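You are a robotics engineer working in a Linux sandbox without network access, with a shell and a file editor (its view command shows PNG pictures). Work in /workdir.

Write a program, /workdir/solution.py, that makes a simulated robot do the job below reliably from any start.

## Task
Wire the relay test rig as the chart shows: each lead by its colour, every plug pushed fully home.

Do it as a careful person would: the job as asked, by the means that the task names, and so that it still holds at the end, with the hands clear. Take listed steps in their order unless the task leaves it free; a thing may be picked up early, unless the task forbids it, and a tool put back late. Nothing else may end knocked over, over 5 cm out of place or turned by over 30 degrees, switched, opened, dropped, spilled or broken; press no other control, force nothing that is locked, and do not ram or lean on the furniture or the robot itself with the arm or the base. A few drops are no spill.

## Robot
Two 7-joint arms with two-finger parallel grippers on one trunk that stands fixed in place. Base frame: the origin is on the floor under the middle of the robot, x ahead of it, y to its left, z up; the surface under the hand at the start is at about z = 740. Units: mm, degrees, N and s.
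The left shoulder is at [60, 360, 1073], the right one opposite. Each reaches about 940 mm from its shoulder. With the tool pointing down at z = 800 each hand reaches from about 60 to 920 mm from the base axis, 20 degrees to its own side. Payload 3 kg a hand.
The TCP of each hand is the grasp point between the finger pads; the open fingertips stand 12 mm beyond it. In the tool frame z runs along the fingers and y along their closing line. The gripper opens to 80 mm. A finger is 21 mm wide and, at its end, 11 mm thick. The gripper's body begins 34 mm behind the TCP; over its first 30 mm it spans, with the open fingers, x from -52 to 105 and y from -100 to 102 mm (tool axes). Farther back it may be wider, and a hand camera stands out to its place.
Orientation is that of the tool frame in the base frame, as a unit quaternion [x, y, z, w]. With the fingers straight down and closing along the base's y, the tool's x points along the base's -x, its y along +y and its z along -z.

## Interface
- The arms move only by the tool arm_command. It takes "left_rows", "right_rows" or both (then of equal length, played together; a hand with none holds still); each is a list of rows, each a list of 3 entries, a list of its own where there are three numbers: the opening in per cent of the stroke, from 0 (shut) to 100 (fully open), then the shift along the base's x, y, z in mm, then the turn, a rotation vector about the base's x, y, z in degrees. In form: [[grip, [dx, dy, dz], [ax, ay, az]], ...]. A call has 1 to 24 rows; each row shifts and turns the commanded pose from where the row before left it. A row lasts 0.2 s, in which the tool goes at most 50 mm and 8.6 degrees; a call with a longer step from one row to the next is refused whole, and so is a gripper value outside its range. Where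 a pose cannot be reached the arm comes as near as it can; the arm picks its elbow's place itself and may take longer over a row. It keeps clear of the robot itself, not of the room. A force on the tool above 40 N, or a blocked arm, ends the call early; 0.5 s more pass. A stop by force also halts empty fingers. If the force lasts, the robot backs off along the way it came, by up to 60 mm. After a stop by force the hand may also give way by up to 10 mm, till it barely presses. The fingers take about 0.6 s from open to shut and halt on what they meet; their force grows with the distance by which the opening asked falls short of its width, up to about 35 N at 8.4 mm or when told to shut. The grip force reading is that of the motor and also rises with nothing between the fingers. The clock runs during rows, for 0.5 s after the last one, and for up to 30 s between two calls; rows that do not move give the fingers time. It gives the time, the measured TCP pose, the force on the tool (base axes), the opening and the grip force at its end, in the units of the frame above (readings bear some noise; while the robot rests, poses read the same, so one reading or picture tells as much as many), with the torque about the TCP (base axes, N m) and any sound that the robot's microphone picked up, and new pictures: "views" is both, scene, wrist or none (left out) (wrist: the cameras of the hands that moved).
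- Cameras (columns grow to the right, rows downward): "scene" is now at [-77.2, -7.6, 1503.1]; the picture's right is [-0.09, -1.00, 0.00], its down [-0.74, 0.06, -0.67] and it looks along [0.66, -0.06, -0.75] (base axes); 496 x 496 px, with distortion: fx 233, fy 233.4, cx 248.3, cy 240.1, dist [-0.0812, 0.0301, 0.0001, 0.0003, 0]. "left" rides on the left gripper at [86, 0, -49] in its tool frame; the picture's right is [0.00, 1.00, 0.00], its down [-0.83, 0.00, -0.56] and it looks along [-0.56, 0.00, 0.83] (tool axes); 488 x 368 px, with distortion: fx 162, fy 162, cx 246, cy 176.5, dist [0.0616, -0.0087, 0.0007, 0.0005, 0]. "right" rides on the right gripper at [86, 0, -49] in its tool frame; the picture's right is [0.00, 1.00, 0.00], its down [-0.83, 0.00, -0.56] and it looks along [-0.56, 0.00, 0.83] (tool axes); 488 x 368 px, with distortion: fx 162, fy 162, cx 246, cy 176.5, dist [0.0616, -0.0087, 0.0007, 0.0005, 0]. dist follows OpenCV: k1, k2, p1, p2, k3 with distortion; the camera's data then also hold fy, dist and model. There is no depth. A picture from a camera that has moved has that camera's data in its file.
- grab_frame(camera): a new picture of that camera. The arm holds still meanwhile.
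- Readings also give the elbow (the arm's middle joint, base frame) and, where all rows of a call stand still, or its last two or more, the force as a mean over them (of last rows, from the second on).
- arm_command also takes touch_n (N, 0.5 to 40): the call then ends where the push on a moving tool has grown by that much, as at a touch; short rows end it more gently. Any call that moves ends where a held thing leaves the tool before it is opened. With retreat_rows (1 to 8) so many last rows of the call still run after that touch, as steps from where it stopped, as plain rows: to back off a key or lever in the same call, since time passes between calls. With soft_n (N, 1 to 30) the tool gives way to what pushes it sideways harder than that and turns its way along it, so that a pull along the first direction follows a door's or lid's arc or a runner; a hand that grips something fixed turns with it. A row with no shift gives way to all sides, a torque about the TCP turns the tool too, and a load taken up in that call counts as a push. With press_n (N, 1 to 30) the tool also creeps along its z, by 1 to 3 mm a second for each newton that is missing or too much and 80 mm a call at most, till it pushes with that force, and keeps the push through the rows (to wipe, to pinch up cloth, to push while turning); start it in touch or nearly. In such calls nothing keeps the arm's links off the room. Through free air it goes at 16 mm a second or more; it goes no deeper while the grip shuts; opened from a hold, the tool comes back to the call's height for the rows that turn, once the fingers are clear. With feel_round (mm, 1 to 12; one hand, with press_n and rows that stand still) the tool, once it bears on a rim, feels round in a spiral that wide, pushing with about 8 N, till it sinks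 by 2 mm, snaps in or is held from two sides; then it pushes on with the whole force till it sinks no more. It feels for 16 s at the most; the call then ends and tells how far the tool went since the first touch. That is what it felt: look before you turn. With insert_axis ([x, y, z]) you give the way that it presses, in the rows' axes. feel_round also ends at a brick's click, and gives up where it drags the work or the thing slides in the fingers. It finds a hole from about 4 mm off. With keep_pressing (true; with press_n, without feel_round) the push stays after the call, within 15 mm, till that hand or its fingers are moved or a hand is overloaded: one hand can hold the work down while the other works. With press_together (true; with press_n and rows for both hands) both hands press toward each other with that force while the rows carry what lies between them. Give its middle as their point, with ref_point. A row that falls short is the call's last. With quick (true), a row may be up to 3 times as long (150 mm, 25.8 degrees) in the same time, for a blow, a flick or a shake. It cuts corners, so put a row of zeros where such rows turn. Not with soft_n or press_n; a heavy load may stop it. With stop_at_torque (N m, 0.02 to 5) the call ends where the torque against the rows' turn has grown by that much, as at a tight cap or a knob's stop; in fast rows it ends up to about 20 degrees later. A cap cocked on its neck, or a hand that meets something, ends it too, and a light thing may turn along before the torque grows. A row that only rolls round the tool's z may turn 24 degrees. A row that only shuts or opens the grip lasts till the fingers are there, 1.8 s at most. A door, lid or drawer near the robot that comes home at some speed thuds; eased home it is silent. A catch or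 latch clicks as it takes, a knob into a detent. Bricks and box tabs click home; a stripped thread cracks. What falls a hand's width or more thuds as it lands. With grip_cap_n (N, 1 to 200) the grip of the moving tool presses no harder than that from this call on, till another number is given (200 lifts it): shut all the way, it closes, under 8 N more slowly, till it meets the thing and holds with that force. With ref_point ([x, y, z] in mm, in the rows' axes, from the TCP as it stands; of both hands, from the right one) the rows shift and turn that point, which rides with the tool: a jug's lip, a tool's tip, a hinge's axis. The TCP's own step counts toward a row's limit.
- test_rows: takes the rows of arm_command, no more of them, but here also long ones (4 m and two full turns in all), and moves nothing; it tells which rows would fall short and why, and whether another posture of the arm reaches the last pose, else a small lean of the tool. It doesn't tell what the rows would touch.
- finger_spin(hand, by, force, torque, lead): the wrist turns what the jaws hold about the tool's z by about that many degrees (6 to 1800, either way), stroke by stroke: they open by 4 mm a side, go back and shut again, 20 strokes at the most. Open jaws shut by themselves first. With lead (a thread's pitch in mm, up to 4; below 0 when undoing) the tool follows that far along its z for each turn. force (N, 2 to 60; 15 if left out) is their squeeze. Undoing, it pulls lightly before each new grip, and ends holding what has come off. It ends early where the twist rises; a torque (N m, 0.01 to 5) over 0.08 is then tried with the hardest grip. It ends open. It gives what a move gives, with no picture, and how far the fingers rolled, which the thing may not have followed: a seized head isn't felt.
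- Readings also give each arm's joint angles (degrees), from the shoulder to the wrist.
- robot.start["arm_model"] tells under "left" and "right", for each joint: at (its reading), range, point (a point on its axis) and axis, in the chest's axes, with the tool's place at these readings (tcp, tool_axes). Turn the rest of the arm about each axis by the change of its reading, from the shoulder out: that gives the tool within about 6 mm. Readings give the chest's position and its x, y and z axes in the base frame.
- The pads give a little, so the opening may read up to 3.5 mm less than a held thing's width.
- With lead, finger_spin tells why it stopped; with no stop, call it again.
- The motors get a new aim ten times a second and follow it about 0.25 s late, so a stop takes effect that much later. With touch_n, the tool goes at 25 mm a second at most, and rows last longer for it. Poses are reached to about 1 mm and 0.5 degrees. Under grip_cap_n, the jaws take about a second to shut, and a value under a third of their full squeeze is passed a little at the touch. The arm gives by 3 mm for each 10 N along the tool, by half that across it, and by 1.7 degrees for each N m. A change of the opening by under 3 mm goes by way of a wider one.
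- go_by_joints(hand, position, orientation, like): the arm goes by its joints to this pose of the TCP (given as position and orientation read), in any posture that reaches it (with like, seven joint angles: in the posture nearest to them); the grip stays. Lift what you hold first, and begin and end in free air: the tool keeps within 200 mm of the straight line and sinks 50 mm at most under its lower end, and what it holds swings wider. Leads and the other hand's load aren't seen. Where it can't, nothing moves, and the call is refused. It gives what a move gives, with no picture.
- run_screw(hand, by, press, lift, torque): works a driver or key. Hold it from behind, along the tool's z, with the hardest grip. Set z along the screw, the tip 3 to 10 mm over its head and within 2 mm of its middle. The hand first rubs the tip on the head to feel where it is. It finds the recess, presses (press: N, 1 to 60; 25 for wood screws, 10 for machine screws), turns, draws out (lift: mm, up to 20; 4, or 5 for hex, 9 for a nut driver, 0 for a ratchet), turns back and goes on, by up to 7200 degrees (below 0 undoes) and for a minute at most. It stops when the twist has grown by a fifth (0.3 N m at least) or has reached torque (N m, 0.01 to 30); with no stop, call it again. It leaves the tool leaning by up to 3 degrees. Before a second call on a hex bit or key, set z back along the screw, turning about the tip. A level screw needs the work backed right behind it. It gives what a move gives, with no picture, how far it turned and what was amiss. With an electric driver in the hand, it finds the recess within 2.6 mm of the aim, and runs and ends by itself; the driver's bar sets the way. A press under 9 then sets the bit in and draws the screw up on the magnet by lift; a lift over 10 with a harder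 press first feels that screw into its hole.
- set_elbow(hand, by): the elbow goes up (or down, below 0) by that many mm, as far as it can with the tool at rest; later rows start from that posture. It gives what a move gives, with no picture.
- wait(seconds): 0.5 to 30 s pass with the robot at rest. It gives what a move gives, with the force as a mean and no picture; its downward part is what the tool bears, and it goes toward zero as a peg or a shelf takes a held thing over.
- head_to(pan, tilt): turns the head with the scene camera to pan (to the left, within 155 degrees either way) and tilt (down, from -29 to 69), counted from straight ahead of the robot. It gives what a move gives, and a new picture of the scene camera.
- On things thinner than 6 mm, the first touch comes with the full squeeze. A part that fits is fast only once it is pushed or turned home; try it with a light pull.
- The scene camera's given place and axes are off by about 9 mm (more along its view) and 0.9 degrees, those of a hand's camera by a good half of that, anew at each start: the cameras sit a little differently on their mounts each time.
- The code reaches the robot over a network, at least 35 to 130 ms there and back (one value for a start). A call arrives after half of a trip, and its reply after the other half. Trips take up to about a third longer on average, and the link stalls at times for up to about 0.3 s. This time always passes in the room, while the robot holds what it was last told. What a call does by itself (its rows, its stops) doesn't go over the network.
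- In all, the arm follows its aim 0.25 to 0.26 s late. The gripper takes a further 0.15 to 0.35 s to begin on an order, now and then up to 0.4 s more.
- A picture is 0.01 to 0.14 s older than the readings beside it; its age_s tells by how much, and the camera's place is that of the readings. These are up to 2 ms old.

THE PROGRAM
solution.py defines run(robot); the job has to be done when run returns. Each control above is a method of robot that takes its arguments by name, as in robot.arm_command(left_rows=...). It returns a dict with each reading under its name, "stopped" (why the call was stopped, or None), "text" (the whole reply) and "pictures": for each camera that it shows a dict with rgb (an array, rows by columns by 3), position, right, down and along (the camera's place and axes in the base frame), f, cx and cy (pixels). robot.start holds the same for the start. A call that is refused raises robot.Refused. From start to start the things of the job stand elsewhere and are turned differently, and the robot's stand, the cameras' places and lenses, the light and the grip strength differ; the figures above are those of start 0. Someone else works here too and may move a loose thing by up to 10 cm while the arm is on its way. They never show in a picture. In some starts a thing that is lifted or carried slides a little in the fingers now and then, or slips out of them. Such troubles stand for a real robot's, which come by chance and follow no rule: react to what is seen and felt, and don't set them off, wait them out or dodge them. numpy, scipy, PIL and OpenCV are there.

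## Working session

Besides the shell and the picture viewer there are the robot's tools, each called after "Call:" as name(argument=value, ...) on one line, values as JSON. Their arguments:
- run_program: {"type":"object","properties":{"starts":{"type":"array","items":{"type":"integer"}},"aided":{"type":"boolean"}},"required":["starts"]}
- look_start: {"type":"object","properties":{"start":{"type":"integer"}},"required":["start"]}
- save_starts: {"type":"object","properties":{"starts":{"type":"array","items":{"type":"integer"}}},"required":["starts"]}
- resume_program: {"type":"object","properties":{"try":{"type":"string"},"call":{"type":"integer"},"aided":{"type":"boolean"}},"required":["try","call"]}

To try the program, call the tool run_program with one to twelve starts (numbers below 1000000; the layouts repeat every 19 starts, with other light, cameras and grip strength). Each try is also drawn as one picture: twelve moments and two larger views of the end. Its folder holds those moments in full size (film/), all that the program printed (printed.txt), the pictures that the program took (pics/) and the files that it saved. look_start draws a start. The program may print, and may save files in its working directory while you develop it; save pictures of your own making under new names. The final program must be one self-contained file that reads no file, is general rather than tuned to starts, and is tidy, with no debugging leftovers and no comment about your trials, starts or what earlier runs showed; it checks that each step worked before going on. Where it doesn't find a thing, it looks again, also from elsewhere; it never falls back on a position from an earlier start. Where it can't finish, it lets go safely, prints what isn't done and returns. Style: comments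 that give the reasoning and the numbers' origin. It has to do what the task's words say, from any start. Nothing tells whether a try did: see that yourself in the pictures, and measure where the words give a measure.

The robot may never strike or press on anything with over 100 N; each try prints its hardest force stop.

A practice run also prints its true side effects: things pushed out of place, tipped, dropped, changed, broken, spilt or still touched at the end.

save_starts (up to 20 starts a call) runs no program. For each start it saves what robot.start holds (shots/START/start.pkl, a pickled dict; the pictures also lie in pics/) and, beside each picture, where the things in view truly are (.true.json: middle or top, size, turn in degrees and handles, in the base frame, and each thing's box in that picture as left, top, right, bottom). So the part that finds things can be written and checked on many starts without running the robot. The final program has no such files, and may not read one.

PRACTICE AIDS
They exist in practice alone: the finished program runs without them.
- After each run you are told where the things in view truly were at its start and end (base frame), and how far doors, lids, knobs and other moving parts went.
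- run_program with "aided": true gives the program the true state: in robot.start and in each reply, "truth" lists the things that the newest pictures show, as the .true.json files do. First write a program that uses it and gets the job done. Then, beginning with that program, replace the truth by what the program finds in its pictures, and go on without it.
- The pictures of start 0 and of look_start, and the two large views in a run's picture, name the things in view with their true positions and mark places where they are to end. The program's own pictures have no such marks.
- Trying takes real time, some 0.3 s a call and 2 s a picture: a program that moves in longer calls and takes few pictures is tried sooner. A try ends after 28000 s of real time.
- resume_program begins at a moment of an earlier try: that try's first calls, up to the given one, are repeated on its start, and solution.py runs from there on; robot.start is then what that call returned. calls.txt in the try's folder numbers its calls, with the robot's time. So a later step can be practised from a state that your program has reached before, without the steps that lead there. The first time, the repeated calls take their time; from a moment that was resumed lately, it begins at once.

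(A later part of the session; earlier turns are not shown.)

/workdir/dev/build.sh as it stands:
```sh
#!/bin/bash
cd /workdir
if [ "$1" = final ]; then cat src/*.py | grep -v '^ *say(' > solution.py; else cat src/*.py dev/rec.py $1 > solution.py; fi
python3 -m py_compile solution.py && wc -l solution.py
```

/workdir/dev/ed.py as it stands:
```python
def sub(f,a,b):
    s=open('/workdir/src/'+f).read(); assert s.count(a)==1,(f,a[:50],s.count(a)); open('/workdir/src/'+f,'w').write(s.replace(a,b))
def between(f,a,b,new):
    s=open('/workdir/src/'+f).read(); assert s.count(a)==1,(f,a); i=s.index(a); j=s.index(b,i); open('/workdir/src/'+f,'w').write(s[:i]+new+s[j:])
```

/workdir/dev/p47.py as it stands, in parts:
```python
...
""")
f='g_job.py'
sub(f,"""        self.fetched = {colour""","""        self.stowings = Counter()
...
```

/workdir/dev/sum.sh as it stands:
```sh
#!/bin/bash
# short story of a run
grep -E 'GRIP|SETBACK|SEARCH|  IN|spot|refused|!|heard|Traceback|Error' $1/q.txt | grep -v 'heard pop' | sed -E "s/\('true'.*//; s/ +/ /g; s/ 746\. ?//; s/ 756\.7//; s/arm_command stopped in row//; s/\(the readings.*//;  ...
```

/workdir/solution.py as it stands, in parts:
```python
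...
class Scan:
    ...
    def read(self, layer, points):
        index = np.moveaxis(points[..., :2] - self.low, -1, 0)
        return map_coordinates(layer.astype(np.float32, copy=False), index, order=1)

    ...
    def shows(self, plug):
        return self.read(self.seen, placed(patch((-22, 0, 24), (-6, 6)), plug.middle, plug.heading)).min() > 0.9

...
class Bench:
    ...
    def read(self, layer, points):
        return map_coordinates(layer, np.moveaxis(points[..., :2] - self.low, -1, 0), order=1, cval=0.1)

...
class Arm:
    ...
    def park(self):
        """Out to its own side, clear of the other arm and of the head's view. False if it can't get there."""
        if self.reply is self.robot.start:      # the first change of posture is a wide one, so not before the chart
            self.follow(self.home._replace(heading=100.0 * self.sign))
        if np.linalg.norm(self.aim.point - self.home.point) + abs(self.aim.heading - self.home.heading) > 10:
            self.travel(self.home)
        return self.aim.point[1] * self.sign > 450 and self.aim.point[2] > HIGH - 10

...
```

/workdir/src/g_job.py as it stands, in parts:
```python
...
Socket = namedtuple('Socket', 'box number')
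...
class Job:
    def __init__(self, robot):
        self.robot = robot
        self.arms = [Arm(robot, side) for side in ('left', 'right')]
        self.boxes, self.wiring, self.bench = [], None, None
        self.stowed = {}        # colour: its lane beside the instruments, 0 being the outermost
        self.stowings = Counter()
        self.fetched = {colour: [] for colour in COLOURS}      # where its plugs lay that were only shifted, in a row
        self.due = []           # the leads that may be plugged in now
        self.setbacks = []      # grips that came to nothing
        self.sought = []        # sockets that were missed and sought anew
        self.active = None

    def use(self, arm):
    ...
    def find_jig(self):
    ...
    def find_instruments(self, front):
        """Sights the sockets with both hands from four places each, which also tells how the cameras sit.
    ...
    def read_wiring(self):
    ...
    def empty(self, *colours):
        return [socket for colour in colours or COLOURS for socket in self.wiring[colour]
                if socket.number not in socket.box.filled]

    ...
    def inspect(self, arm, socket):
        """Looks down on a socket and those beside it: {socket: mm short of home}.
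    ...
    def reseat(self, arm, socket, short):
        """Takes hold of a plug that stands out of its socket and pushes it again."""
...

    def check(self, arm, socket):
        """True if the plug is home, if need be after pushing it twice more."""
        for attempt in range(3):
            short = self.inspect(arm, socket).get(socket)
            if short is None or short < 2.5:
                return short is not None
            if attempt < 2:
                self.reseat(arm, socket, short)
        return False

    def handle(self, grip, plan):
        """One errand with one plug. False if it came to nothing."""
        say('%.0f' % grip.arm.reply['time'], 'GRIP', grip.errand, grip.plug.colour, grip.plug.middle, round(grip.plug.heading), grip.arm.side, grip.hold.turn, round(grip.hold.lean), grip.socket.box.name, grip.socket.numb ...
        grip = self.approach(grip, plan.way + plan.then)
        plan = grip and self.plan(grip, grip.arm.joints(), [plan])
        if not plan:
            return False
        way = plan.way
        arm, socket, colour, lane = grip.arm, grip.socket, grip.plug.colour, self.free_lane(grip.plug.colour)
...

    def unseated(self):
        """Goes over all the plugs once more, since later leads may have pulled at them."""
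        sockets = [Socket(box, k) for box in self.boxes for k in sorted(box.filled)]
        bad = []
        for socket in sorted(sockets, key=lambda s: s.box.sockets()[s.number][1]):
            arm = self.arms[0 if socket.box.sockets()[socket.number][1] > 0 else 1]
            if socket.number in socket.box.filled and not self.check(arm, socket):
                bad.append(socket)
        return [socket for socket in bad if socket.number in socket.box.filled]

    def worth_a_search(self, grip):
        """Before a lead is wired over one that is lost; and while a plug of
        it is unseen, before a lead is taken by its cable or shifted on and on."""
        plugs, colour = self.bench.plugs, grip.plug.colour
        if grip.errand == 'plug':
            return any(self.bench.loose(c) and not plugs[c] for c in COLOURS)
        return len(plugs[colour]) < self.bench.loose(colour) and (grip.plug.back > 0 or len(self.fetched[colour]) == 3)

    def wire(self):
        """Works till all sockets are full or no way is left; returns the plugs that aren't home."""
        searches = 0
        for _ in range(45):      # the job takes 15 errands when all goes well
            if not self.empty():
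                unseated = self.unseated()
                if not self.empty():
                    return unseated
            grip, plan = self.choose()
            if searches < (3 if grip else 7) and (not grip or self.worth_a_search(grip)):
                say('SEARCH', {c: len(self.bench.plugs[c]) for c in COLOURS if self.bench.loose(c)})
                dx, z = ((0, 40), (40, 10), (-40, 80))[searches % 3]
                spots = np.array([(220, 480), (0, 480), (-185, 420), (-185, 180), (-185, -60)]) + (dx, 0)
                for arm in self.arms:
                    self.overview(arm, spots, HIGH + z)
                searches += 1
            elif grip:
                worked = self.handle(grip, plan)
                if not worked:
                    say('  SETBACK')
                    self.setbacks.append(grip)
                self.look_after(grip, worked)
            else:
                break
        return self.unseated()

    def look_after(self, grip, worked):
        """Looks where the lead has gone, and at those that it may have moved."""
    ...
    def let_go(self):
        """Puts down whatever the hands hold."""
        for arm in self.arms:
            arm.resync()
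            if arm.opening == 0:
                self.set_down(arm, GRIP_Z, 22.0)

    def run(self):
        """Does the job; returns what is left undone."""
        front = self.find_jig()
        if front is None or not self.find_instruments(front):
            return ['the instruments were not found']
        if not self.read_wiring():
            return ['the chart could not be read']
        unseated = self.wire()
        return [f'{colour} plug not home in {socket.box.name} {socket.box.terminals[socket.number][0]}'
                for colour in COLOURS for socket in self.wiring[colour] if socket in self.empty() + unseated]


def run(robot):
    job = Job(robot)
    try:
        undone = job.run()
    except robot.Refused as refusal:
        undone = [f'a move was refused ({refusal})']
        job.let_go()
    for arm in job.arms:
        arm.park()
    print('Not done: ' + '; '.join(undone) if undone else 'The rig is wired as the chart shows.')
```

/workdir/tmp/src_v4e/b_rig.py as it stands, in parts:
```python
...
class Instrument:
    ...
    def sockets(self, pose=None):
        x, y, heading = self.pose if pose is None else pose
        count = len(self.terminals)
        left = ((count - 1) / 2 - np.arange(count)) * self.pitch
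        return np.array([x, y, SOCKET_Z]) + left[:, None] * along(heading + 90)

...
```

Call:
run_program(starts=[279,256,263,293,296], aided=true)

```text
start 279: the program ran to its end; ended at 690 s after 413 calls; force stops 0; side effects: none; picture: runs/039_start279/film.png
truly, at the start (base frame, mm): red test lead middle [496.0, 14.0, 742.0]; red banana plug middle [484.0, 251.0, 746.0], turned -152.0 degrees; red banana plug middle [508.0, -222.0, 746.0], turned 36.0 degrees; blue test lead middle [589.0, 124.0, 742.0]; blue banana plug middle [639.0, 355.0, 746.0], turned -18.0 degrees; blue banana plug middle [541.0, -109.0, 746.0], turned 10.0 degrees; green test lead middle [596.0, -78.0, 742.0]; green banana plug middle [610.0, 159.0, 746.0], turned -14.0 degrees; green banana plug middle [580.0, -314.0, 746.0], turned 136.0 degrees; yellow test lead middle [621.0, 0.0, 742.0]; yellow banana plug middle [615.0, 237.0, 746.0], turned -144.0 degrees; yellow banana plug middle [627.0, -237.0, 746.0], turned 111.0 degrees; black test lead middle [683.0, 29.0, 742.0]; black banana plug middle [668.0, 266.0, 746.0], turned -17.0 degrees; black banana plug middle [702.0, -207.0, 746.0], turned 17.0 degrees; milliohm meter middle [828.0, -273.0, 802.0], turned -91.0 degrees
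truly, at the end (base frame, mm): red test lead middle [743.0, 420.0, 743.0]; red banana plug middle [938.0, 520.0, 747.0], turned 41.0 degrees; red banana plug middle [554.0, 489.0, 746.0], turned -135.0 degrees; blue test lead middle [732.0, -466.0, 743.0]; blue banana plug middle [541.0, -522.0, 746.0], turned 132.0 degrees; blue banana plug middle [913.0, -583.0, 747.0], turned -49.0 degrees; green test lead middle [734.0, 375.0, 745.0]; green banana plug middle [930.0, 481.0, 746.0], turned 108.0 degrees; green banana plug middle [552.0, 423.0, 746.0], turned 35.0 degrees; yellow test lead middle [734.0, -447.0, 743.0]; yellow banana plug middle [539.0, -502.0, 746.0], turned 119.0 degrees; yellow banana plug middle [938.0, -538.0, 747.0], turned -28.0 degrees; black test lead middle [606.0, 86.0, 763.0]; black banana plug middle [707.0, 202.0, 792.0], turned -58.0 degrees; black banana plug middle [734.0, -6.0, 792.0], turned -76.0 degrees; yellow scrap tray middle [647.0, 940.0, 754.0], turned -90.0 degrees
Not done: a move was refused (experiment over)

start 256: the program ran to its end; ended at 864 s after 537 calls; force stops 0; side effects: none; picture: runs/039_start256/film.png
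truly, at the start (base frame, mm): red test lead middle [284.0, -67.0, 742.0]; red banana plug middle [289.0, 170.0, 746.0], turned -156.0 degrees; red banana plug middle [278.0, -304.0, 746.0], turned 32.0 degrees; blue test lead middle [337.0, -68.0, 742.0]; blue banana plug middle [356.0, 168.0, 746.0], turned -17.0 degrees; blue banana plug middle [319.0, -304.0, 746.0], turned 28.0 degrees; green test lead middle [444.0, -104.0, 742.0]; green banana plug middle [447.0, 133.0, 746.0], turned -106.0 degrees; green banana plug middle [436.0, -341.0, 746.0], turned 121.0 degrees; yellow test lead middle [404.0, 71.0, 742.0]; yellow banana plug middle [382.0, 307.0, 746.0], turned -148.0 degrees; yellow banana plug middle [425.0, -165.0, 746.0], turned 135.0 degrees; black test lead middle [467.0, 23.0, 742.0]; black banana plug middle [461.0, 260.0, 746.0], turned -19.0 degrees; black banana plug middle [474.0, -214.0, 746.0], turned 25.0 degrees; bench supply middle [614.0, 204.0, 802.0], turned -87.0 degrees
truly, at the end (base frame, mm): red test lead middle [671.0, 469.0, 743.0]; red banana plug middle [435.0, 478.0, 746.0], turned -73.0 degrees; blue test lead middle [667.0, -546.0, 745.0]; blue banana plug middle [435.0, -580.0, 746.0], turned 102.0 degrees; blue banana plug middle [897.0, -575.0, 746.0], turned 61.0 degrees; green test lead middle [675.0, 444.0, 742.0]; green banana plug middle [438.0, 442.0, 746.0], turned -61.0 degrees; green banana plug middle [909.0, 466.0, 746.0], turned 125.0 degrees; yellow test lead middle [670.0, -496.0, 743.0]; yellow banana plug middle [895.0, -544.0, 747.0], turned -30.0 degrees; yellow banana plug middle [435.0, -508.0, 746.0], turned 73.0 degrees; black test lead middle [397.0, 82.0, 762.0]; black banana plug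 middle [511.0, 199.0, 792.0], turned 97.0 degrees; black banana plug middle [510.0, -15.0, 792.0], turned -134.0 degrees
Not done: a move was refused (experiment over)

start 263: the program ran to its end; ended at 877 s after 520 calls; force stops 0; side effects: none; picture: runs/039_start263/film.png
truly, at the start (base frame, mm): red test lead middle [285.0, -118.0, 742.0]; red banana plug middle [296.0, 119.0, 746.0], turned -157.0 degrees; red banana plug middle [274.0, -355.0, 746.0], turned 31.0 degrees; blue test lead middle [328.0, 35.0, 742.0]; blue banana plug middle [322.0, 272.0, 746.0], turned -11.0 degrees; blue banana plug middle [336.0, -202.0, 746.0], turned 35.0 degrees; green test lead middle [402.0, -95.0, 742.0]; green banana plug middle [392.0, 142.0, 746.0], turned -146.0 degrees; green banana plug middle [411.0, -332.0, 746.0], turned 145.0 degrees; yellow test lead middle [434.0, 32.0, 742.0]; yellow banana plug middle [429.0, 268.0, 746.0], turned -152.0 degrees; yellow banana plug middle [440.0, -206.0, 746.0], turned 131.0 degrees; black test lead middle [462.0, -92.0, 742.0]; black banana plug middle [474.0, 145.0, 746.0], turned -23.0 degrees; black banana plug middle [452.0, -329.0, 746.0], turned 11.0 degrees; milliohm meter middle [625.0, -267.0, 802.0], turned -95.0 degrees
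truly, at the end (base frame, mm): red test lead middle [675.0, 432.0, 743.0]; red banana plug middle [899.0, 488.0, 747.0], turned 31.0 degrees; red banana plug middle [439.0, 426.0, 746.0], turned -68.0 degrees; blue test lead middle [671.0, -522.0, 745.0]; blue banana plug middle [435.0, -519.0, 746.0], turned 92.0 degrees; blue banana plug middle [899.0, -568.0, 746.0], turned 56.0 degrees; green test lead middle [671.0, 466.0, 745.0]; green banana plug middle [435.0, 459.0, 746.0], turned -91.0 degrees; green banana plug middle [898.0, 519.0, 746.0], turned -59.0 degrees; yellow test lead middle [397.0, -196.0, 763.0]; yellow banana plug middle [512.0, -87.0, 792.0], turned 96.0 degrees; yellow banana plug middle [518.0, -303.0, 792.0], turned 82.0 degrees; black test lead middle [676.0, 414.0, 743.0]; black banana plug middle [439.0, 394.0, 746.0], turned -68.0 degrees; black banana plug middle [911.0, 439.0, 746.0], turned -110.0 degrees
Not done: a move was refused (experiment over)

start 293: the program ran to its end; ended at 939 s after 600 calls; force stops 0; side effects: none; picture: runs/039_start293/film.png
truly, at the start (base frame, mm): red test lead middle [299.0, -111.0, 742.0]; red banana plug middle [282.0, 126.0, 746.0], turned -151.0 degrees; red banana plug middle [316.0, -347.0, 746.0], turned 38.0 degrees; blue test lead middle [337.0, -151.0, 742.0]; blue banana plug middle [326.0, 86.0, 746.0], turned -10.0 degrees; blue banana plug middle [350.0, -388.0, 746.0], turned 36.0 degrees; green test lead middle [387.0, -231.0, 742.0]; green banana plug middle [381.0, 6.0, 746.0], turned -147.0 degrees; green banana plug middle [392.0, -468.0, 746.0], turned 145.0 degrees; yellow test lead middle [438.0, -25.0, 742.0]; yellow banana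 plug middle [460.0, 211.0, 746.0], turned -159.0 degrees; yellow banana plug middle [414.0, -261.0, 746.0], turned 124.0 degrees; black test lead middle [490.0, -229.0, 742.0]; black banana plug middle [492.0, 8.0, 746.0], turned -21.0 degrees; black banana plug middle [489.0, -466.0, 746.0], turned 13.0 degrees; milliohm meter middle [619.0, -362.0, 802.0], turned -97.0 degrees
truly, at the end (base frame, mm): red test lead middle [680.0, 386.0, 743.0]; red banana plug middle [444.0, 391.0, 746.0], turned 76.0 degrees; blue test lead middle [670.0, -613.0, 743.0]; blue banana plug middle [894.0, -663.0, 747.0], turned -30.0 degrees; blue banana plug middle [435.0, -622.0, 746.0], turned -11.0 degrees; green test lead middle [671.0, 361.0, 743.0]; green banana plug middle [435.0, 349.0, 746.0], turned -83.0 degrees; yellow test lead middle [411.0, -275.0, 762.0]; yellow banana plug middle [538.0, -173.0, 792.0], turned -97.0 degrees; yellow banana plug middle [511.0, -393.0, 792.0], turned 82.0 degrees; black test lead middle [682.0, 305.0, 743.0]; black banana plug middle [446.0, 294.0, 746.0], turned 59.0 degrees; black banana plug middle [906.0, 362.0, 747.0], turned 31.0 degrees
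Not done: a move was refused (experiment over)

start 296: the program ran to its end; ended at 883 s after 544 calls; force stops 0; side effects: none; picture: runs/039_start296/film.png
truly, at the start (base frame, mm): red test lead middle [285.0, -3.0, 742.0]; red banana plug middle [293.0, 234.0, 746.0], turned -157.0 degrees; red banana plug middle [277.0, -240.0, 746.0], turned 31.0 degrees; blue test lead middle [326.0, -8.0, 742.0]; blue banana plug middle [328.0, 229.0, 746.0], turned -13.0 degrees; blue banana plug middle [327.0, -245.0, 746.0], turned 33.0 degrees; green test lead middle [355.0, -102.0, 742.0]; green banana plug middle [375.0, 134.0, 746.0], turned -154.0 degrees; green banana plug middle [333.0, -338.0, 746.0], turned 138.0 degrees; yellow test lead middle [414.0, 37.0, 742.0]; yellow banana plug middle [380.0, 271.0, 746.0], turned -145.0 degrees; yellow banana plug middle [448.0, -198.0, 746.0], turned 138.0 degrees; black test lead middle [466.0, -80.0, 742.0]; black banana plug middle [455.0, 157.0, 746.0], turned -18.0 degrees; black banana plug middle [480.0, -316.0, 746.0], turned 16.0 degrees; milliohm meter middle [639.0, -260.0, 802.0], turned -97.0 degrees
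truly, at the end (base frame, mm): red test lead middle [674.0, 441.0, 743.0]; red banana plug middle [438.0, 434.0, 746.0], turned -72.0 degrees; red banana plug middle [898.0, 497.0, 747.0], turned 32.0 degrees; blue test lead middle [672.0, -517.0, 745.0]; blue banana plug middle [436.0, -525.0, 746.0], turned 95.0 degrees; blue banana plug middle [900.0, -559.0, 746.0], turned 55.0 degrees; green test lead middle [672.0, 485.0, 743.0]; green banana plug middle [437.0, 492.0, 746.0], turned -78.0 degrees; green banana plug middle [898.0, 532.0, 747.0], turned 26.0 degrees; yellow test lead middle [676.0, -489.0, 743.0]; yellow banana plug middle [905.0, -532.0, 746.0], turned -136.0 degrees; yellow banana plug middle [439.0, -477.0, 746.0], turned -13.0 degrees; black test lead middle [400.0, 107.0, 762.0]; black banana plug middle [522.0, 220.0, 792.0], turned 99.0 degrees; black banana plug middle [507.0, -1.0, 792.0], turned 95.0 degrees; burnt probe block middle [767.0, 720.0, 758.0], turned -78.0 degrees
Not done: a move was refused (experiment over)
```

```bash
cd /workdir; for d in runs/039_start*; do echo $d; dev/sum.sh $d 100; done; grep -h 'way fetch' runs/039_start*/q.txt | tail -30 | awk '!s[$1]++' | cut -c1-130 | head -14
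```

```text
runs/039_start256

[48] stow red [288 161] 89 L 0 44 jig 1 
[100] stow blue [ 319 -295] -94 R 0 44 jig 5 
[153] stow yellow [382 299] 95 R 0 44 jig 4 
[211] fetch green [ 439 -274] -100 L -120 44 jig 0 CABLE 57
[248] stow green [ 330 -217] -123 L 0 0 jig 0 
[308] fetch black [463 204] 90 L 60 44 jig 2 CABLE 46 SB
[326] fetch black [ 473 -130] -80 L -120 44 jig 2 CABLE 74
[357] fetch black [ 314 -176] -140 L 0 44 jig 2 
[399] plug black [ 318 -122] -141 L 0 44 jig 2  IN True 
[453] fetch black [359 220] 60 L 0 44 supply 1 CABLE 46
[478] plug black [454 144] 31 L 0 44 supply 1  IN True 
runs/039_start263

[47] stow green [ 409 -322] -88 L 0 44 jig 0 
[103] stow red [294 109] 88 L 0 44 jig 1 
[158] stow blue [ 336 -194] -89 R 0 44 jig 5 
[211] stow yellow [428 259] 91 R 0 0 jig 4 
[264] fetch black [ 454 -265] -90 L -120 44 jig 2 CABLE 53
[302] stow black [ 324 -209] -154 L 0 0 jig 2 
[364] plug yellow [ 903 -523] -19 R 0 44 jig 4  IN True 
[430] fetch yellow [ 342 -351] -60 R 180 44 meter 2 CABLE 58
[477] plug yellow [ 362 -277] -38 L 0 44 meter 2  IN True 
runs/039_start279

[60] stow red [483 242] 93 L 0 44 jig 1 
[116] stow blue [542 -98] -102 R 0 44 jig 5 
[168] stow yellow [ 626 -227] -88 R 0 44 jig 4 
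[222] stow green [609 151] 86 L 0 44 jig 0 
[275] fetch black [ 696 -149] -80 L -60 44 jig 2 CABLE 49
[306] plug black [657 -94] -24 L 0 44 jig 2  IN True 
[355] fetch black [516 211] 70 L 0 44 supply 1 CABLE 70
[379] plug black [627 145] 37 L 0 44 supply 1  IN True 
runs/039_start293

[71] stow red [282 116] 95 L 0 44 jig 1 
[128] stow blue [326 75] 93 R 0 44 jig 5 
[192] stow yellow [ 413 -252] -96 R 0 44 jig 4 
[251] stow green [380 -4] 91 L 0 44 jig 0 
[312] fetch black [ 487 -457] -90 R 180 44 jig 2 
[350] stow black [ 326 -380] -60 L 0 44 jig 2 
[401] plug yellow [ 443 -576] -180 R 0 44 jig 4  IN True 
[459] fetch yellow [ 362 -398] -80 R 180 44 meter 2 CABLE 91
[511] plug yellow [ 391 -308] -72 R 0 44 meter 2  IN True 
runs/039_start296

[57] stow green [ 333 -329] -95 L 0 44 jig 0 
[113] stow red [ 277 -231] -92 L 0 44 jig 1 
[169] stow blue [ 326 -237] -91 R 0 44 jig 5 
[226] stow yellow [380 262] 98 R 0 0 jig 4 
[283] fetch black [455 77] 80 L 60 44 jig 2 CABLE 72 SB
[322] fetch black [ 467 -223] -70 L -60 44 jig 2 CABLE 59
[355] plug black [ 458 -116] 4 L 0 44 jig 2  IN True 
[407] fetch black [339 245] 50 L 180 44 supply 1 CABLE 52
[442] SEARCH {'green': 2, 'black': 0, 'red': 2, 'yellow': 2, 'blue': 2}
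[481] plug black [373 174] 38 L 0 44 supply 1  IN True 
[211]   way fetch green left [6.9] (array([ 361.5, -169.5,  755.2]), 45.00000000000001, 44.0)
[223]   way fetch green left [7.] (array([ 361.5, -169.5,  755.2]), 45.00000000000001, 44.0)
[308]   way fetch black left [6.9] (array([339.5, 168. , 755.2]), 45.0, 44.0)
[326]   way fetch black left [9.2] (array([ 350.5, -144.5,  755.2]), 45.00000000000001, 44.0)
[332]   way fetch black left [9.] (array([ 350.5, -144.5,  755.2]), 45.00000000000001, 44.0)
[357]   way fetch black left [10.] (array([ 326. , -111. ,  756.7]), -135.0, 44.0)
[368]   way fetch black left [9.6] (array([ 326. , -111. ,  756.7]), -135.0, 44.0)
[453]   way fetch black left [6.5] (array([394.5,  93. , 755.2]), 30.000000000000014, 44.0)
[459]   way fetch black left [6.4] (array([394.5,  93. , 755.2]), 30.000000000000014, 44.0)
[264]   way fetch black left [6.4] (array([ 364.4, -176.2,  755.2]), 44.99999999999999, 44.0)
[277]   way fetch black left [6.4] (array([ 364.4, -176.2,  755.2]), 44.99999999999999, 44.0)
[430]   way fetch yellow right [-1.9  3.4  5.3] (array([ 320.4, -226.2,  755.2]), -225.0, 44.0)
[441]   way fetch yellow right [5.4] (array([ 320.4, -226.2,  755.2]), -225.0, 44.0)
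[275]   way fetch black left [8.2] (array([597.7, -68.4, 755.2]), 0.0, 44.0)
```

```bash
cd /workdir && grep -h -E 'refused|    ! |    \? ' runs/03[2-58]_start*/q.txt runs/039_start*/q.txt | sed -E 's/^\[[0-9]+\] +//; s/[0-9.-]+/N/g; s/(left|right)/S/g' | cut -c1-120 | sort | uniq -c | sort -rn | head -14; cat src/b_rig.py
```

```text
      3 ! set_elbow  ['S hand out of reach, approached as far as the arm can: row N']
      2 ! arm_command stopped in row N (S hand): the held thing S the tool; the commanded pose is now the measured one []
      2 ! arm_command  ["S hand out of reach, approached as far as the arm can: row N (row N: the arm would meet the robot's bod
      1 ! arm_command stopped in row N (S hand): the force on the tool passed its limit at N N (the readings are from after the 

# ---------------------------------------------------------------------------
# The instruments and their sockets
# ---------------------------------------------------------------------------
class Instrument:
    """pose is x, y of the front panel's middle and the heading into the panel."""

    def __init__(self, name, pose):
        self.name, self.pose = name, np.array(pose, float)
        self.width, self.depth, self.height, self.pitch, self.terminals = INSTRUMENTS[name]
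        self.filled = {}     # terminal number: colour of the plug in it

    @property
    def heading(self):
        return self.pose[2]

    def sockets(self, pose=None):
        x, y, heading = self.pose if pose is None else pose
        count = len(self.terminals)
        left = ((count - 1) / 2 - np.arange(count)) * self.pitch
        return np.array([x, y, SOCKET_Z]) + left[:, None] * along(heading + 90)

    def local(self, points):
        """Points as (into the panel, to the left, above the table)."""
        axes = np.stack([along(self.heading), along(self.heading + 90), UP], 1)
        return (points - at_height(self.pose, TABLE)) @ axes

    def distance(self, points):
        c = self.local(points)
        out = np.stack([np.abs(c[..., 0] - self.depth / 2) - self.depth / 2,
                        np.abs(c[..., 1]) - self.width / 2, c[..., 2] - self.height], -1)
        return np.linalg.norm(np.maximum(out, 0), axis=-1) + np.minimum(out.max(-1), 0)

    def hides(self, eye, points, spare=0.0):
        """Whether the case, grown by spare, lies between the eye and the points."""
        a = self.local(eye)
        d = self.local(points) - a
        d[np.abs(d) < 1e-6] = 1e-6
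        t0 = (np.array([-spare, -self.width / 2 - spare, -50]) - a) / d
        t1 = (np.array([self.depth + spare, self.width / 2 + spare, self.height + spare]) - a) / d
        enter, leave = np.minimum(t0, t1).max(-1), np.maximum(t0, t1).min(-1)
        return (enter < leave) & (enter < 1) & (leave > 0)


def rough_jig(view):
    """Middle of the jig's front panel to about 25 mm, from the head camera:
    the green circuit board on the pale blue lid. None if there is none."""
    step, lid = 4.0, TABLE + INSTRUMENTS['jig'][2]
    x, y = np.meshgrid(np.arange(350, 1150, step), np.arange(-600, 600, step), indexing='ij')
    rgb, seen = view.sample(np.stack([x, y, np.full_like(x, lid)], -1))
    middle = seen & (x < 870) & (np.abs(y) < 400)
    if not middle.any():
        return None
    r, g, b = np.moveaxis(rgb / np.median(rgb[middle], 0), -1, 0)
    green = np.clip((g - np.maximum(r, b)) / 0.12, 0, 1) * seen
    blue = np.clip((b - r) / 0.15, 0, 1) * (b > g) * seen
    score = cv2.blur(green, (25, 19)) * cv2.blur(blue, (61, 39))     # board 100 x 76, lid 244 x 156
    best = np.unravel_index(score.argmax(), score.shape)
    if score[best] < 0.04:
        return None
    return np.array([x[best] - INSTRUMENTS['jig'][1] / 2, y[best]])


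def disc_evidence(view, centres, heading):
    """How much each point looks like the middle of a socket's disc (-0.5 to 1,
    0 where unseen), per disc colour. Every disc is darker than the panel round
    it in red or in green, all the way round; lettering isn't."""
    turn = np.arange(8) * np.pi / 4
    ring = np.cos(turn)[:, None] * along(heading + 90) + np.sin(turn)[:, None] * UP
    outside = 1.35 * DISC * ring - 1.2 * UP      # the lettering begins 15 mm over a disc's middle
    rgb, seen = view.sample(centres[..., None, :] + np.concatenate([0.6 * DISC * ring, outside]))
    level = np.log(rgb[..., :2].min(-1))
    rise = np.sort(level[..., 8:] - level[..., :8], -1)
    score = np.clip((rise[..., 0] + rise[..., 1]) / 0.3, -0.5, 1)
    r, g, b = np.moveaxis(np.log(rgb[..., :8, :].mean(-2) / rgb[..., 8:, :].mean(-2)), -1, 0)
    fits = {'green': g - r > 0.25, 'red': r - g > 0.35}
    plain = ~fits['green'] & ~fits['red']
    fits.update(black=plain & (g < -0.55), grey=plain & (g > -0.75))
    return {colour: np.where(fit, score, np.minimum(score, 0)) * seen.all(-1) for colour, fit in fits.items()}


def find_row(views, name, near, reach, headings, slack=0, filled=()):
    """Best pose of an instrument's row of sockets within reach (x, y) of near, with each
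    disc's evidence. slack (grid steps) lets the views disagree; filled sockets don't count."""
    step, row = 2.0, Instrument(name, (0, 0, 0))
    rim = np.max([np.abs(row.sockets((0, 0, h))[0, :2]) for h in headings], 0) + 2 * step
    xs, ys = (np.arange(-r, r + step, step) + c for c, r in zip(near, reach + rim))
    grid = np.stack(np.meshgrid(xs, ys, [SOCKET_Z], indexing='ij'), -1)[:, :, 0]
    maps = {}
    for view in views:
        for colour, score in disc_evidence(view, grid, float(np.mean(headings))).items():
            score = cv2.dilate(score.astype(np.float32), np.ones((2 * slack + 1,) * 2, np.uint8))
            maps[colour] = maps.get(colour, 0) + score
    i, j = (rim / step).astype(int)
    best = None
    for heading in headings:
        offsets = (row.sockets((0, 0, heading))[:, :2] / step).round().astype(int)
        parts = np.array([maps[colour][i + di:len(xs) - i + di, j + dj:len(ys) - j + dj]
                          for (di, dj), (_, colour) in zip(offsets, row.terminals)])
        parts[list(filled)] = 0
        total = cv2.blur(np.minimum(parts, 1 + 0.3 * parts).sum(0), (3, 3))
        a, b = np.unravel_index(total.argmax(), total.shape)
        if best is None or total[a, b] > best[0]:
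            best = total[a, b], np.array([xs[i + a], ys[j + b], heading]), parts[:, a, b]
    return best[1:]


def sight_sockets(view, box, reach=14.0):
    """[(view, box, terminal number, pixel)] for the discs that show whole."""
    eye, headings = view.pose()[0], box.heading + np.array([0.0, -3.0, 3.0])
    pose, evidence = find_row([view], box.name, box.pose[:2], reach, headings, filled=box.filled)
    across, up = np.meshgrid(*[np.arange(-16, 16.1, 0.5)] * 2)
    left, found = along(pose[2] + 90), []
    for k, centre in enumerate(box.sockets(pose)):
        sight = centre - eye
        if evidence[k] < 0.5 or sight @ along(pose[2]) < 0.3 * np.linalg.norm(sight):
            continue
        for _ in range(3):
            rgb, seen = view.sample(centre + across[..., None] * left + up[..., None] * UP)
            level, radius = rgb[..., :2].min(-1), np.hypot(across, up)
            panel = np.median(level[(radius > DISC + 2) & (radius < DISC + 4.5)])
            disc = np.median(level[(radius > 5) & (radius < DISC - 2)])
            share = np.clip(((panel - level) / max(panel - disc, 1.0) - 0.25) * 2, 0, 1)
            share[radius < 5] = 1.0     # the metal collar and the hole
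            share[radius > DISC + 3] = 0.0
            shift = np.array([(share * across).sum(), (share * up).sum()]) / share.sum()
            centre = centre + shift[0] * left + shift[1] * UP
        area = share.sum() * 0.25 / (np.pi * DISC ** 2)
        if seen[radius < DISC + 3].all() and 0.75 < area < 1.3 and np.hypot(*shift) < 0.5:
            found.append((view, box, k, view.project(centre[None])[0]))
    return found


def adjust(sightings, boxes, mounts):
    """Fit the instruments' poses and the hand cameras' mounts to the sighted
    discs, in place. A mount is known to about 4 mm (8 along the view) and 0.6
    degrees, a disc's middle to 0.3 pixels. Returns each sighting's miss in pixels."""
    start = np.concatenate([box.pose for box in boxes] + list(mounts.values()))
    count = 3 * len(boxes)
    spread = np.concatenate([np.tile([30.0, 30.0, 10.0], len(boxes)), np.tile([4.0, 4.0, 8.0, 0.6, 0.6, 0.6], len(mounts))])
    prior = np.concatenate([start[:count], np.zeros(6 * len(mounts))])
    groups = {}
    for n, (view, box, k, pixel) in enumerate(sightings):
        groups.setdefault((view, box), []).append(n)
    number = np.array([s[2] for s in sightings])
    pixels = np.array([s[3] for s in sightings])

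    def misses(values):
        pose = dict(zip(boxes, values[:count].reshape(-1, 3)))
        mount = dict(zip(mounts, values[count:].reshape(-1, 6)))
        out = np.zeros((len(sightings), 2))
        for (view, box), ns in groups.items():
            out[ns] = view.project(box.sockets(pose[box])[number[ns]], mount.get(view.camera)) - pixels[ns]
        return out

    fit = start
    for loss in ('soft_l1', 'cauchy'):
        fit = least_squares(lambda v: np.concatenate([misses(v).ravel() / 0.3, (v - prior) / spread]),
                            fit, loss=loss, f_scale=2.5, x_scale=spread).x
    for box, pose in zip(boxes, fit[:count].reshape(-1, 3)):
        box.pose = pose
    for mount, values in zip(mounts.values(), fit[count:].reshape(-1, 6)):
        mount[:] = values
    return np.linalg.norm(misses(fit), axis=1)


def refine(views, boxes, mounts):
    """Sights and fits in turn. Returns the sightings that fit to a pixel; none if over a fifth don't."""
    for _ in range(2):
        sightings = [s for view in views for box in boxes for s in sight_sockets(view, box)]
        if not sightings:
            return []
        fits = adjust(sightings, boxes, mounts) < 1.0
    return [s for s, fit in zip(sightings, fits) if fit] if fits.mean() > 0.8 else []


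def locate(views, front, mounts):
    """The three instruments, or None. Each camera is first fitted to the jig's long
    row by itself; only then do the views agree well enough to find the two short rows."""
    reach, headings, jigs = np.array([90.0, 80.0]), np.arange(-35, 36, 2.5), []
    for camera, mount in mounts.items():
        own, tries = [view for view in views if view.camera == camera], []
        if not own:
            return None
        for shift in (0, -9, 9, -18, 18, -27, 27):      # a camera sits least surely along its view
            mount[:] = 0, 0, shift, 0, 0, 0
            jig = Instrument('jig', find_row(own, 'jig', front, reach, headings, 2)[0])
            tries.append((len(refine(own, [jig], {camera: mount})), jig, mount.copy()))
            if tries[-1][0] >= 2 * len(jig.terminals):
                break
        count, jig, mount[:] = max(tries, key=lambda found: found[0])
        jigs.append((count, jig))
    boxes = [max(jigs, key=lambda found: found[0])[1]]
    refine(views, boxes, mounts)
    # The supply stands about 240 mm to the left of the jig, the meter as far to its right.
    for name, dy in (('supply', 240), ('meter', -240)):
        boxes.append(Instrument(name, find_row(views, name, boxes[0].pose[:2] + (0, dy), reach, headings, 1)[0]))
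    sightings = refine(views, boxes, mounts)
    cameras = Counter(view.camera for view, *_ in sightings)
    discs = Counter((box, k) for _, box, k, _ in sightings)
    say('survey', list(cameras.values()), [[discs[box, k] for k in range(len(box.terminals))] for box in boxes], [b.pose for b in boxes], list(mounts.values()))
    # Plugs on the table may look like a row of discs from one side, but not from two.
    sure = all(sum(discs[box, k] > 1 for k in range(len(box.terminals))) >= 2 / 3 * len(box.terminals) for box in boxes)
    return boxes if sure and all(cameras[camera] >= 8 for camera in mounts) else None
```

```bash
cd /workdir/dev && grep -l 'passed its limit' ../runs/03[2-589]_start*/q.txt; cat > p48.py <<'EOF'
from ed import *
f='g_job.py'
sub('b_rig.py',"""    for n, (view, box, k, pixel) in enumerate(sightings):
""","""    for n, (view, box, *_) in enumerate(sightings):
""")
sub(f,"""        self.sought = []        # sockets that were missed and sought anew
""","""        self.sought = []        # sockets that were missed and sought anew
        self.seated = {}        # socket: whether its plug was home when last looked at
""")
sub(f,"""        self.stowings = Counter()
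""","""        self.stowings = Counter()      # colour: how often it was laid there
""")
between(f,"    def check(self, arm, socket):","    def handle(",'''    def check(self, arm, socket):
        """True if the plug is home, if need be after pushing it twice more.
        The picture tells its place to about 1.5 mm, so less than 2.5 short counts as home."""
        for attempt in range(3):
            short = self.inspect(arm, socket).get(socket)
            self.seated[socket] = short is not None and short < 2.5
            if short is None or self.seated[socket] or attempt == 2:
                return self.seated[socket]
            self.reseat(arm, socket, short)

''')
between(f,"    def unseated(self):","    def worth_a_search(",'''    def check_all(self):
        """Goes over all the plugs once more, since later leads may have pulled at them."""
        places = [(box.sockets()[k][1], Socket(box, k)) for box in self.boxes for k in box.filled]
        for y, socket in sorted(places, key=lambda place: place[0]):
            if socket.number in socket.box.filled:
                self.check(self.arms[0 if y > 0 else 1], socket)

''')
sub(f,'''        """Works till all sockets are full or no way is left; returns the plugs that aren't home."""''','''        """Works till all sockets are full or no way is left."""''')
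sub(f,"""                unseated = self.unseated()
                if not self.empty():
                    return unseated
""","""                self.check_all()
                if not self.empty():
                    return
""")
sub(f,"""                break
        return self.unseated()
""","""                break
        self.check_all()
""")
s=open('/workdir/src/'+f).read(); i=s.index('    def run(self):')
open('/workdir/src/'+f,'w').write(s[:i]+'''    def run(self):
        front = self.find_jig()
        if front is not None and self.find_instruments(front) and self.read_wiring():
            self.wire()

    def undone(self):
        if not self.wiring:
            return ['no lead is wired, as ' + ('the chart was not read' if self.boxes else 'the instruments were not found')]
        return [f'{colour} plug not home in {socket.box.name} {socket.box.terminals[socket.number][0]}'
                for colour in COLOURS for socket in self.wiring[colour] if socket in self.empty() or not self.seated.get(socket)]


def run(robot):
    job = Job(robot)
    try:
        job.run()
    except robot.Refused as refusal:
        print(f'A move was refused: {refusal}')
        job.let_go()
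    for arm in job.arms:
        arm.park()
    undone = job.undone()
    print('Not done: ' + '; '.join(undone) if undone else 'The rig is wired as the chart shows.')
''')
EOF
python3 p48.py; cd ..; dev/build.sh final; awk 'length>124{print FILENAME":"FNR": "length}' solution.py | wc -l; awk 'length>128{print FNR": "$0}' solution.py; grep -nE 'say\(|TRUTH|open\(|pickle|truth' solution.py; python3 -m pyflakes solution.py 2>&1 | head; grep -h '  seat' runs/03[458]_start*/q.txt | awk '{print $NF}' | sort -n | awk '{a[NR]=$1} END {print NR, a[1], a[int(NR*0.01)], a[int(NR*0.5)], a[int(NR*0.99)], a[NR-2], a[NR-1], a[NR]}'
```

```text
../runs/032_start201/q.txt
1834 solution.py
9
1821:                 for colour in COLOURS for socket in self.wiring[colour] if socket in self.empty() or not self.seated.get(socket)]
python3.13: No module named pyflakes
1206 -2.5 -1.5 -0.5 1.0 1.5 1.5 3.5
```

```bash
cd /workdir && python3 - <<'EOF'
import re
s=open('src/g_job.py').read()
a="""                for colour in COLOURS for socket in self.wiring[colour] if socket in self.empty() or not self.seated.get(socket)]
"""
b="""                for colour in COLOURS for socket in self.wiring[colour]
                if socket in self.empty() or not self.seated.get(socket)]
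"""
assert a in s; open('src/g_job.py','w').write(s.replace(a,b))
EOF
dev/build.sh final; python3 - <<'EOF'
import ast,collections
src=open('/workdir/solution.py').read(); T=ast.parse(src)
for f in ast.walk(T):
    if isinstance(f,ast.FunctionDef):
        st={n.id for n in ast.walk(f) if isinstance(n,ast.Name) and isinstance(n.ctx,ast.Store)}|{a.arg for a in f.args.args}
        ld={n.id for n in ast.walk(f) if isinstance(n,ast.Name) and isinstance(n.ctx,ast.Load)}
        u=st-ld-{'_','self'}
        if u: print(f.name,u)
names=collections.Counter(n.id if isinstance(n,ast.Name) else n.attr for n in ast.walk(T) if isinstance(n,(ast.Name,ast.Attribute)) and isinstance(n.ctx,ast.Load))
for n in ast.walk(T):
    if isinstance(n,(ast.FunctionDef,ast.ClassDef)) and not names[n.name] and not n.name.startswith('__'): print('unused def',n.name)
    if isinstance(n,(ast.Name,ast.Attribute)) and isinstance(n.ctx,ast.Store):
        k=n.id if isinstance(n,ast.Name) else n.attr
        if not names[k] and k!='_': print('never read',k,n.lineno)
    if isinstance(n,ast.alias) and not names[n.asname or n.name]: print('import',n.name)
EOF
grep -nE '^\s*#|  # ' solution.py | grep -v -- '-----' | cut -d: -f2- | sed -E 's/.*# //' | grep -iE 'run|trial|try|tried|start|earlier|seen in|test|debug|layout'; awk 'length>124{print FNR": "$0}' solution.py
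```

```text
1835 solution.py
disc_evidence {'b'}
so far under the TCP a held plug's axis runs
The picture doesn't tell how the plug tips in the fingers, so a miss is tried again higher and lower.
470:             part = window(*(np.clip(np.floor(eye[:2] + side * 1.62 * (eye[2] - self.z)), low, high) for side in (-1, 1)), low)
570:         low, high = (np.clip(np.floor(corner), self.low, self.high) for corner in (eyes.min(0) - radius, eyes.max(0) + radius))
715:         turns = Rotation.from_rotvec(((q - self.rest)[..., None] * self.axes).reshape(-1, 3)).as_matrix().reshape(-1, 7, 3, 3)
815:         score = np.minimum(worst, 0.7) + 0.1 * worst + 3 * np.minimum(worst - 0.1, 0) + worth * np.arange(len(worst))[:, None]
1022:                 if self.carry(lifted(self.aim, CARRY_Z), lifted(pose, np.clip(pose.point[2], CARRY_Z, HIGH))) and self.rise():
1198:         cost += 3 * bench.read(plugs, placed(patch((-75, -65, -55), np.arange(-18, 19, 6)), tcp, headings - hold.turn)).max(-1)
1538:             cost += np.exp(-(np.linalg.norm(spots - old.middle, axis=1) / 80) ** 2 - (wrap(heading - old.heading) / 40) ** 2)
1819:             return ['no lead is wired, as ' + ('the chart was not read' if self.boxes else 'the instruments were not found')]
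```

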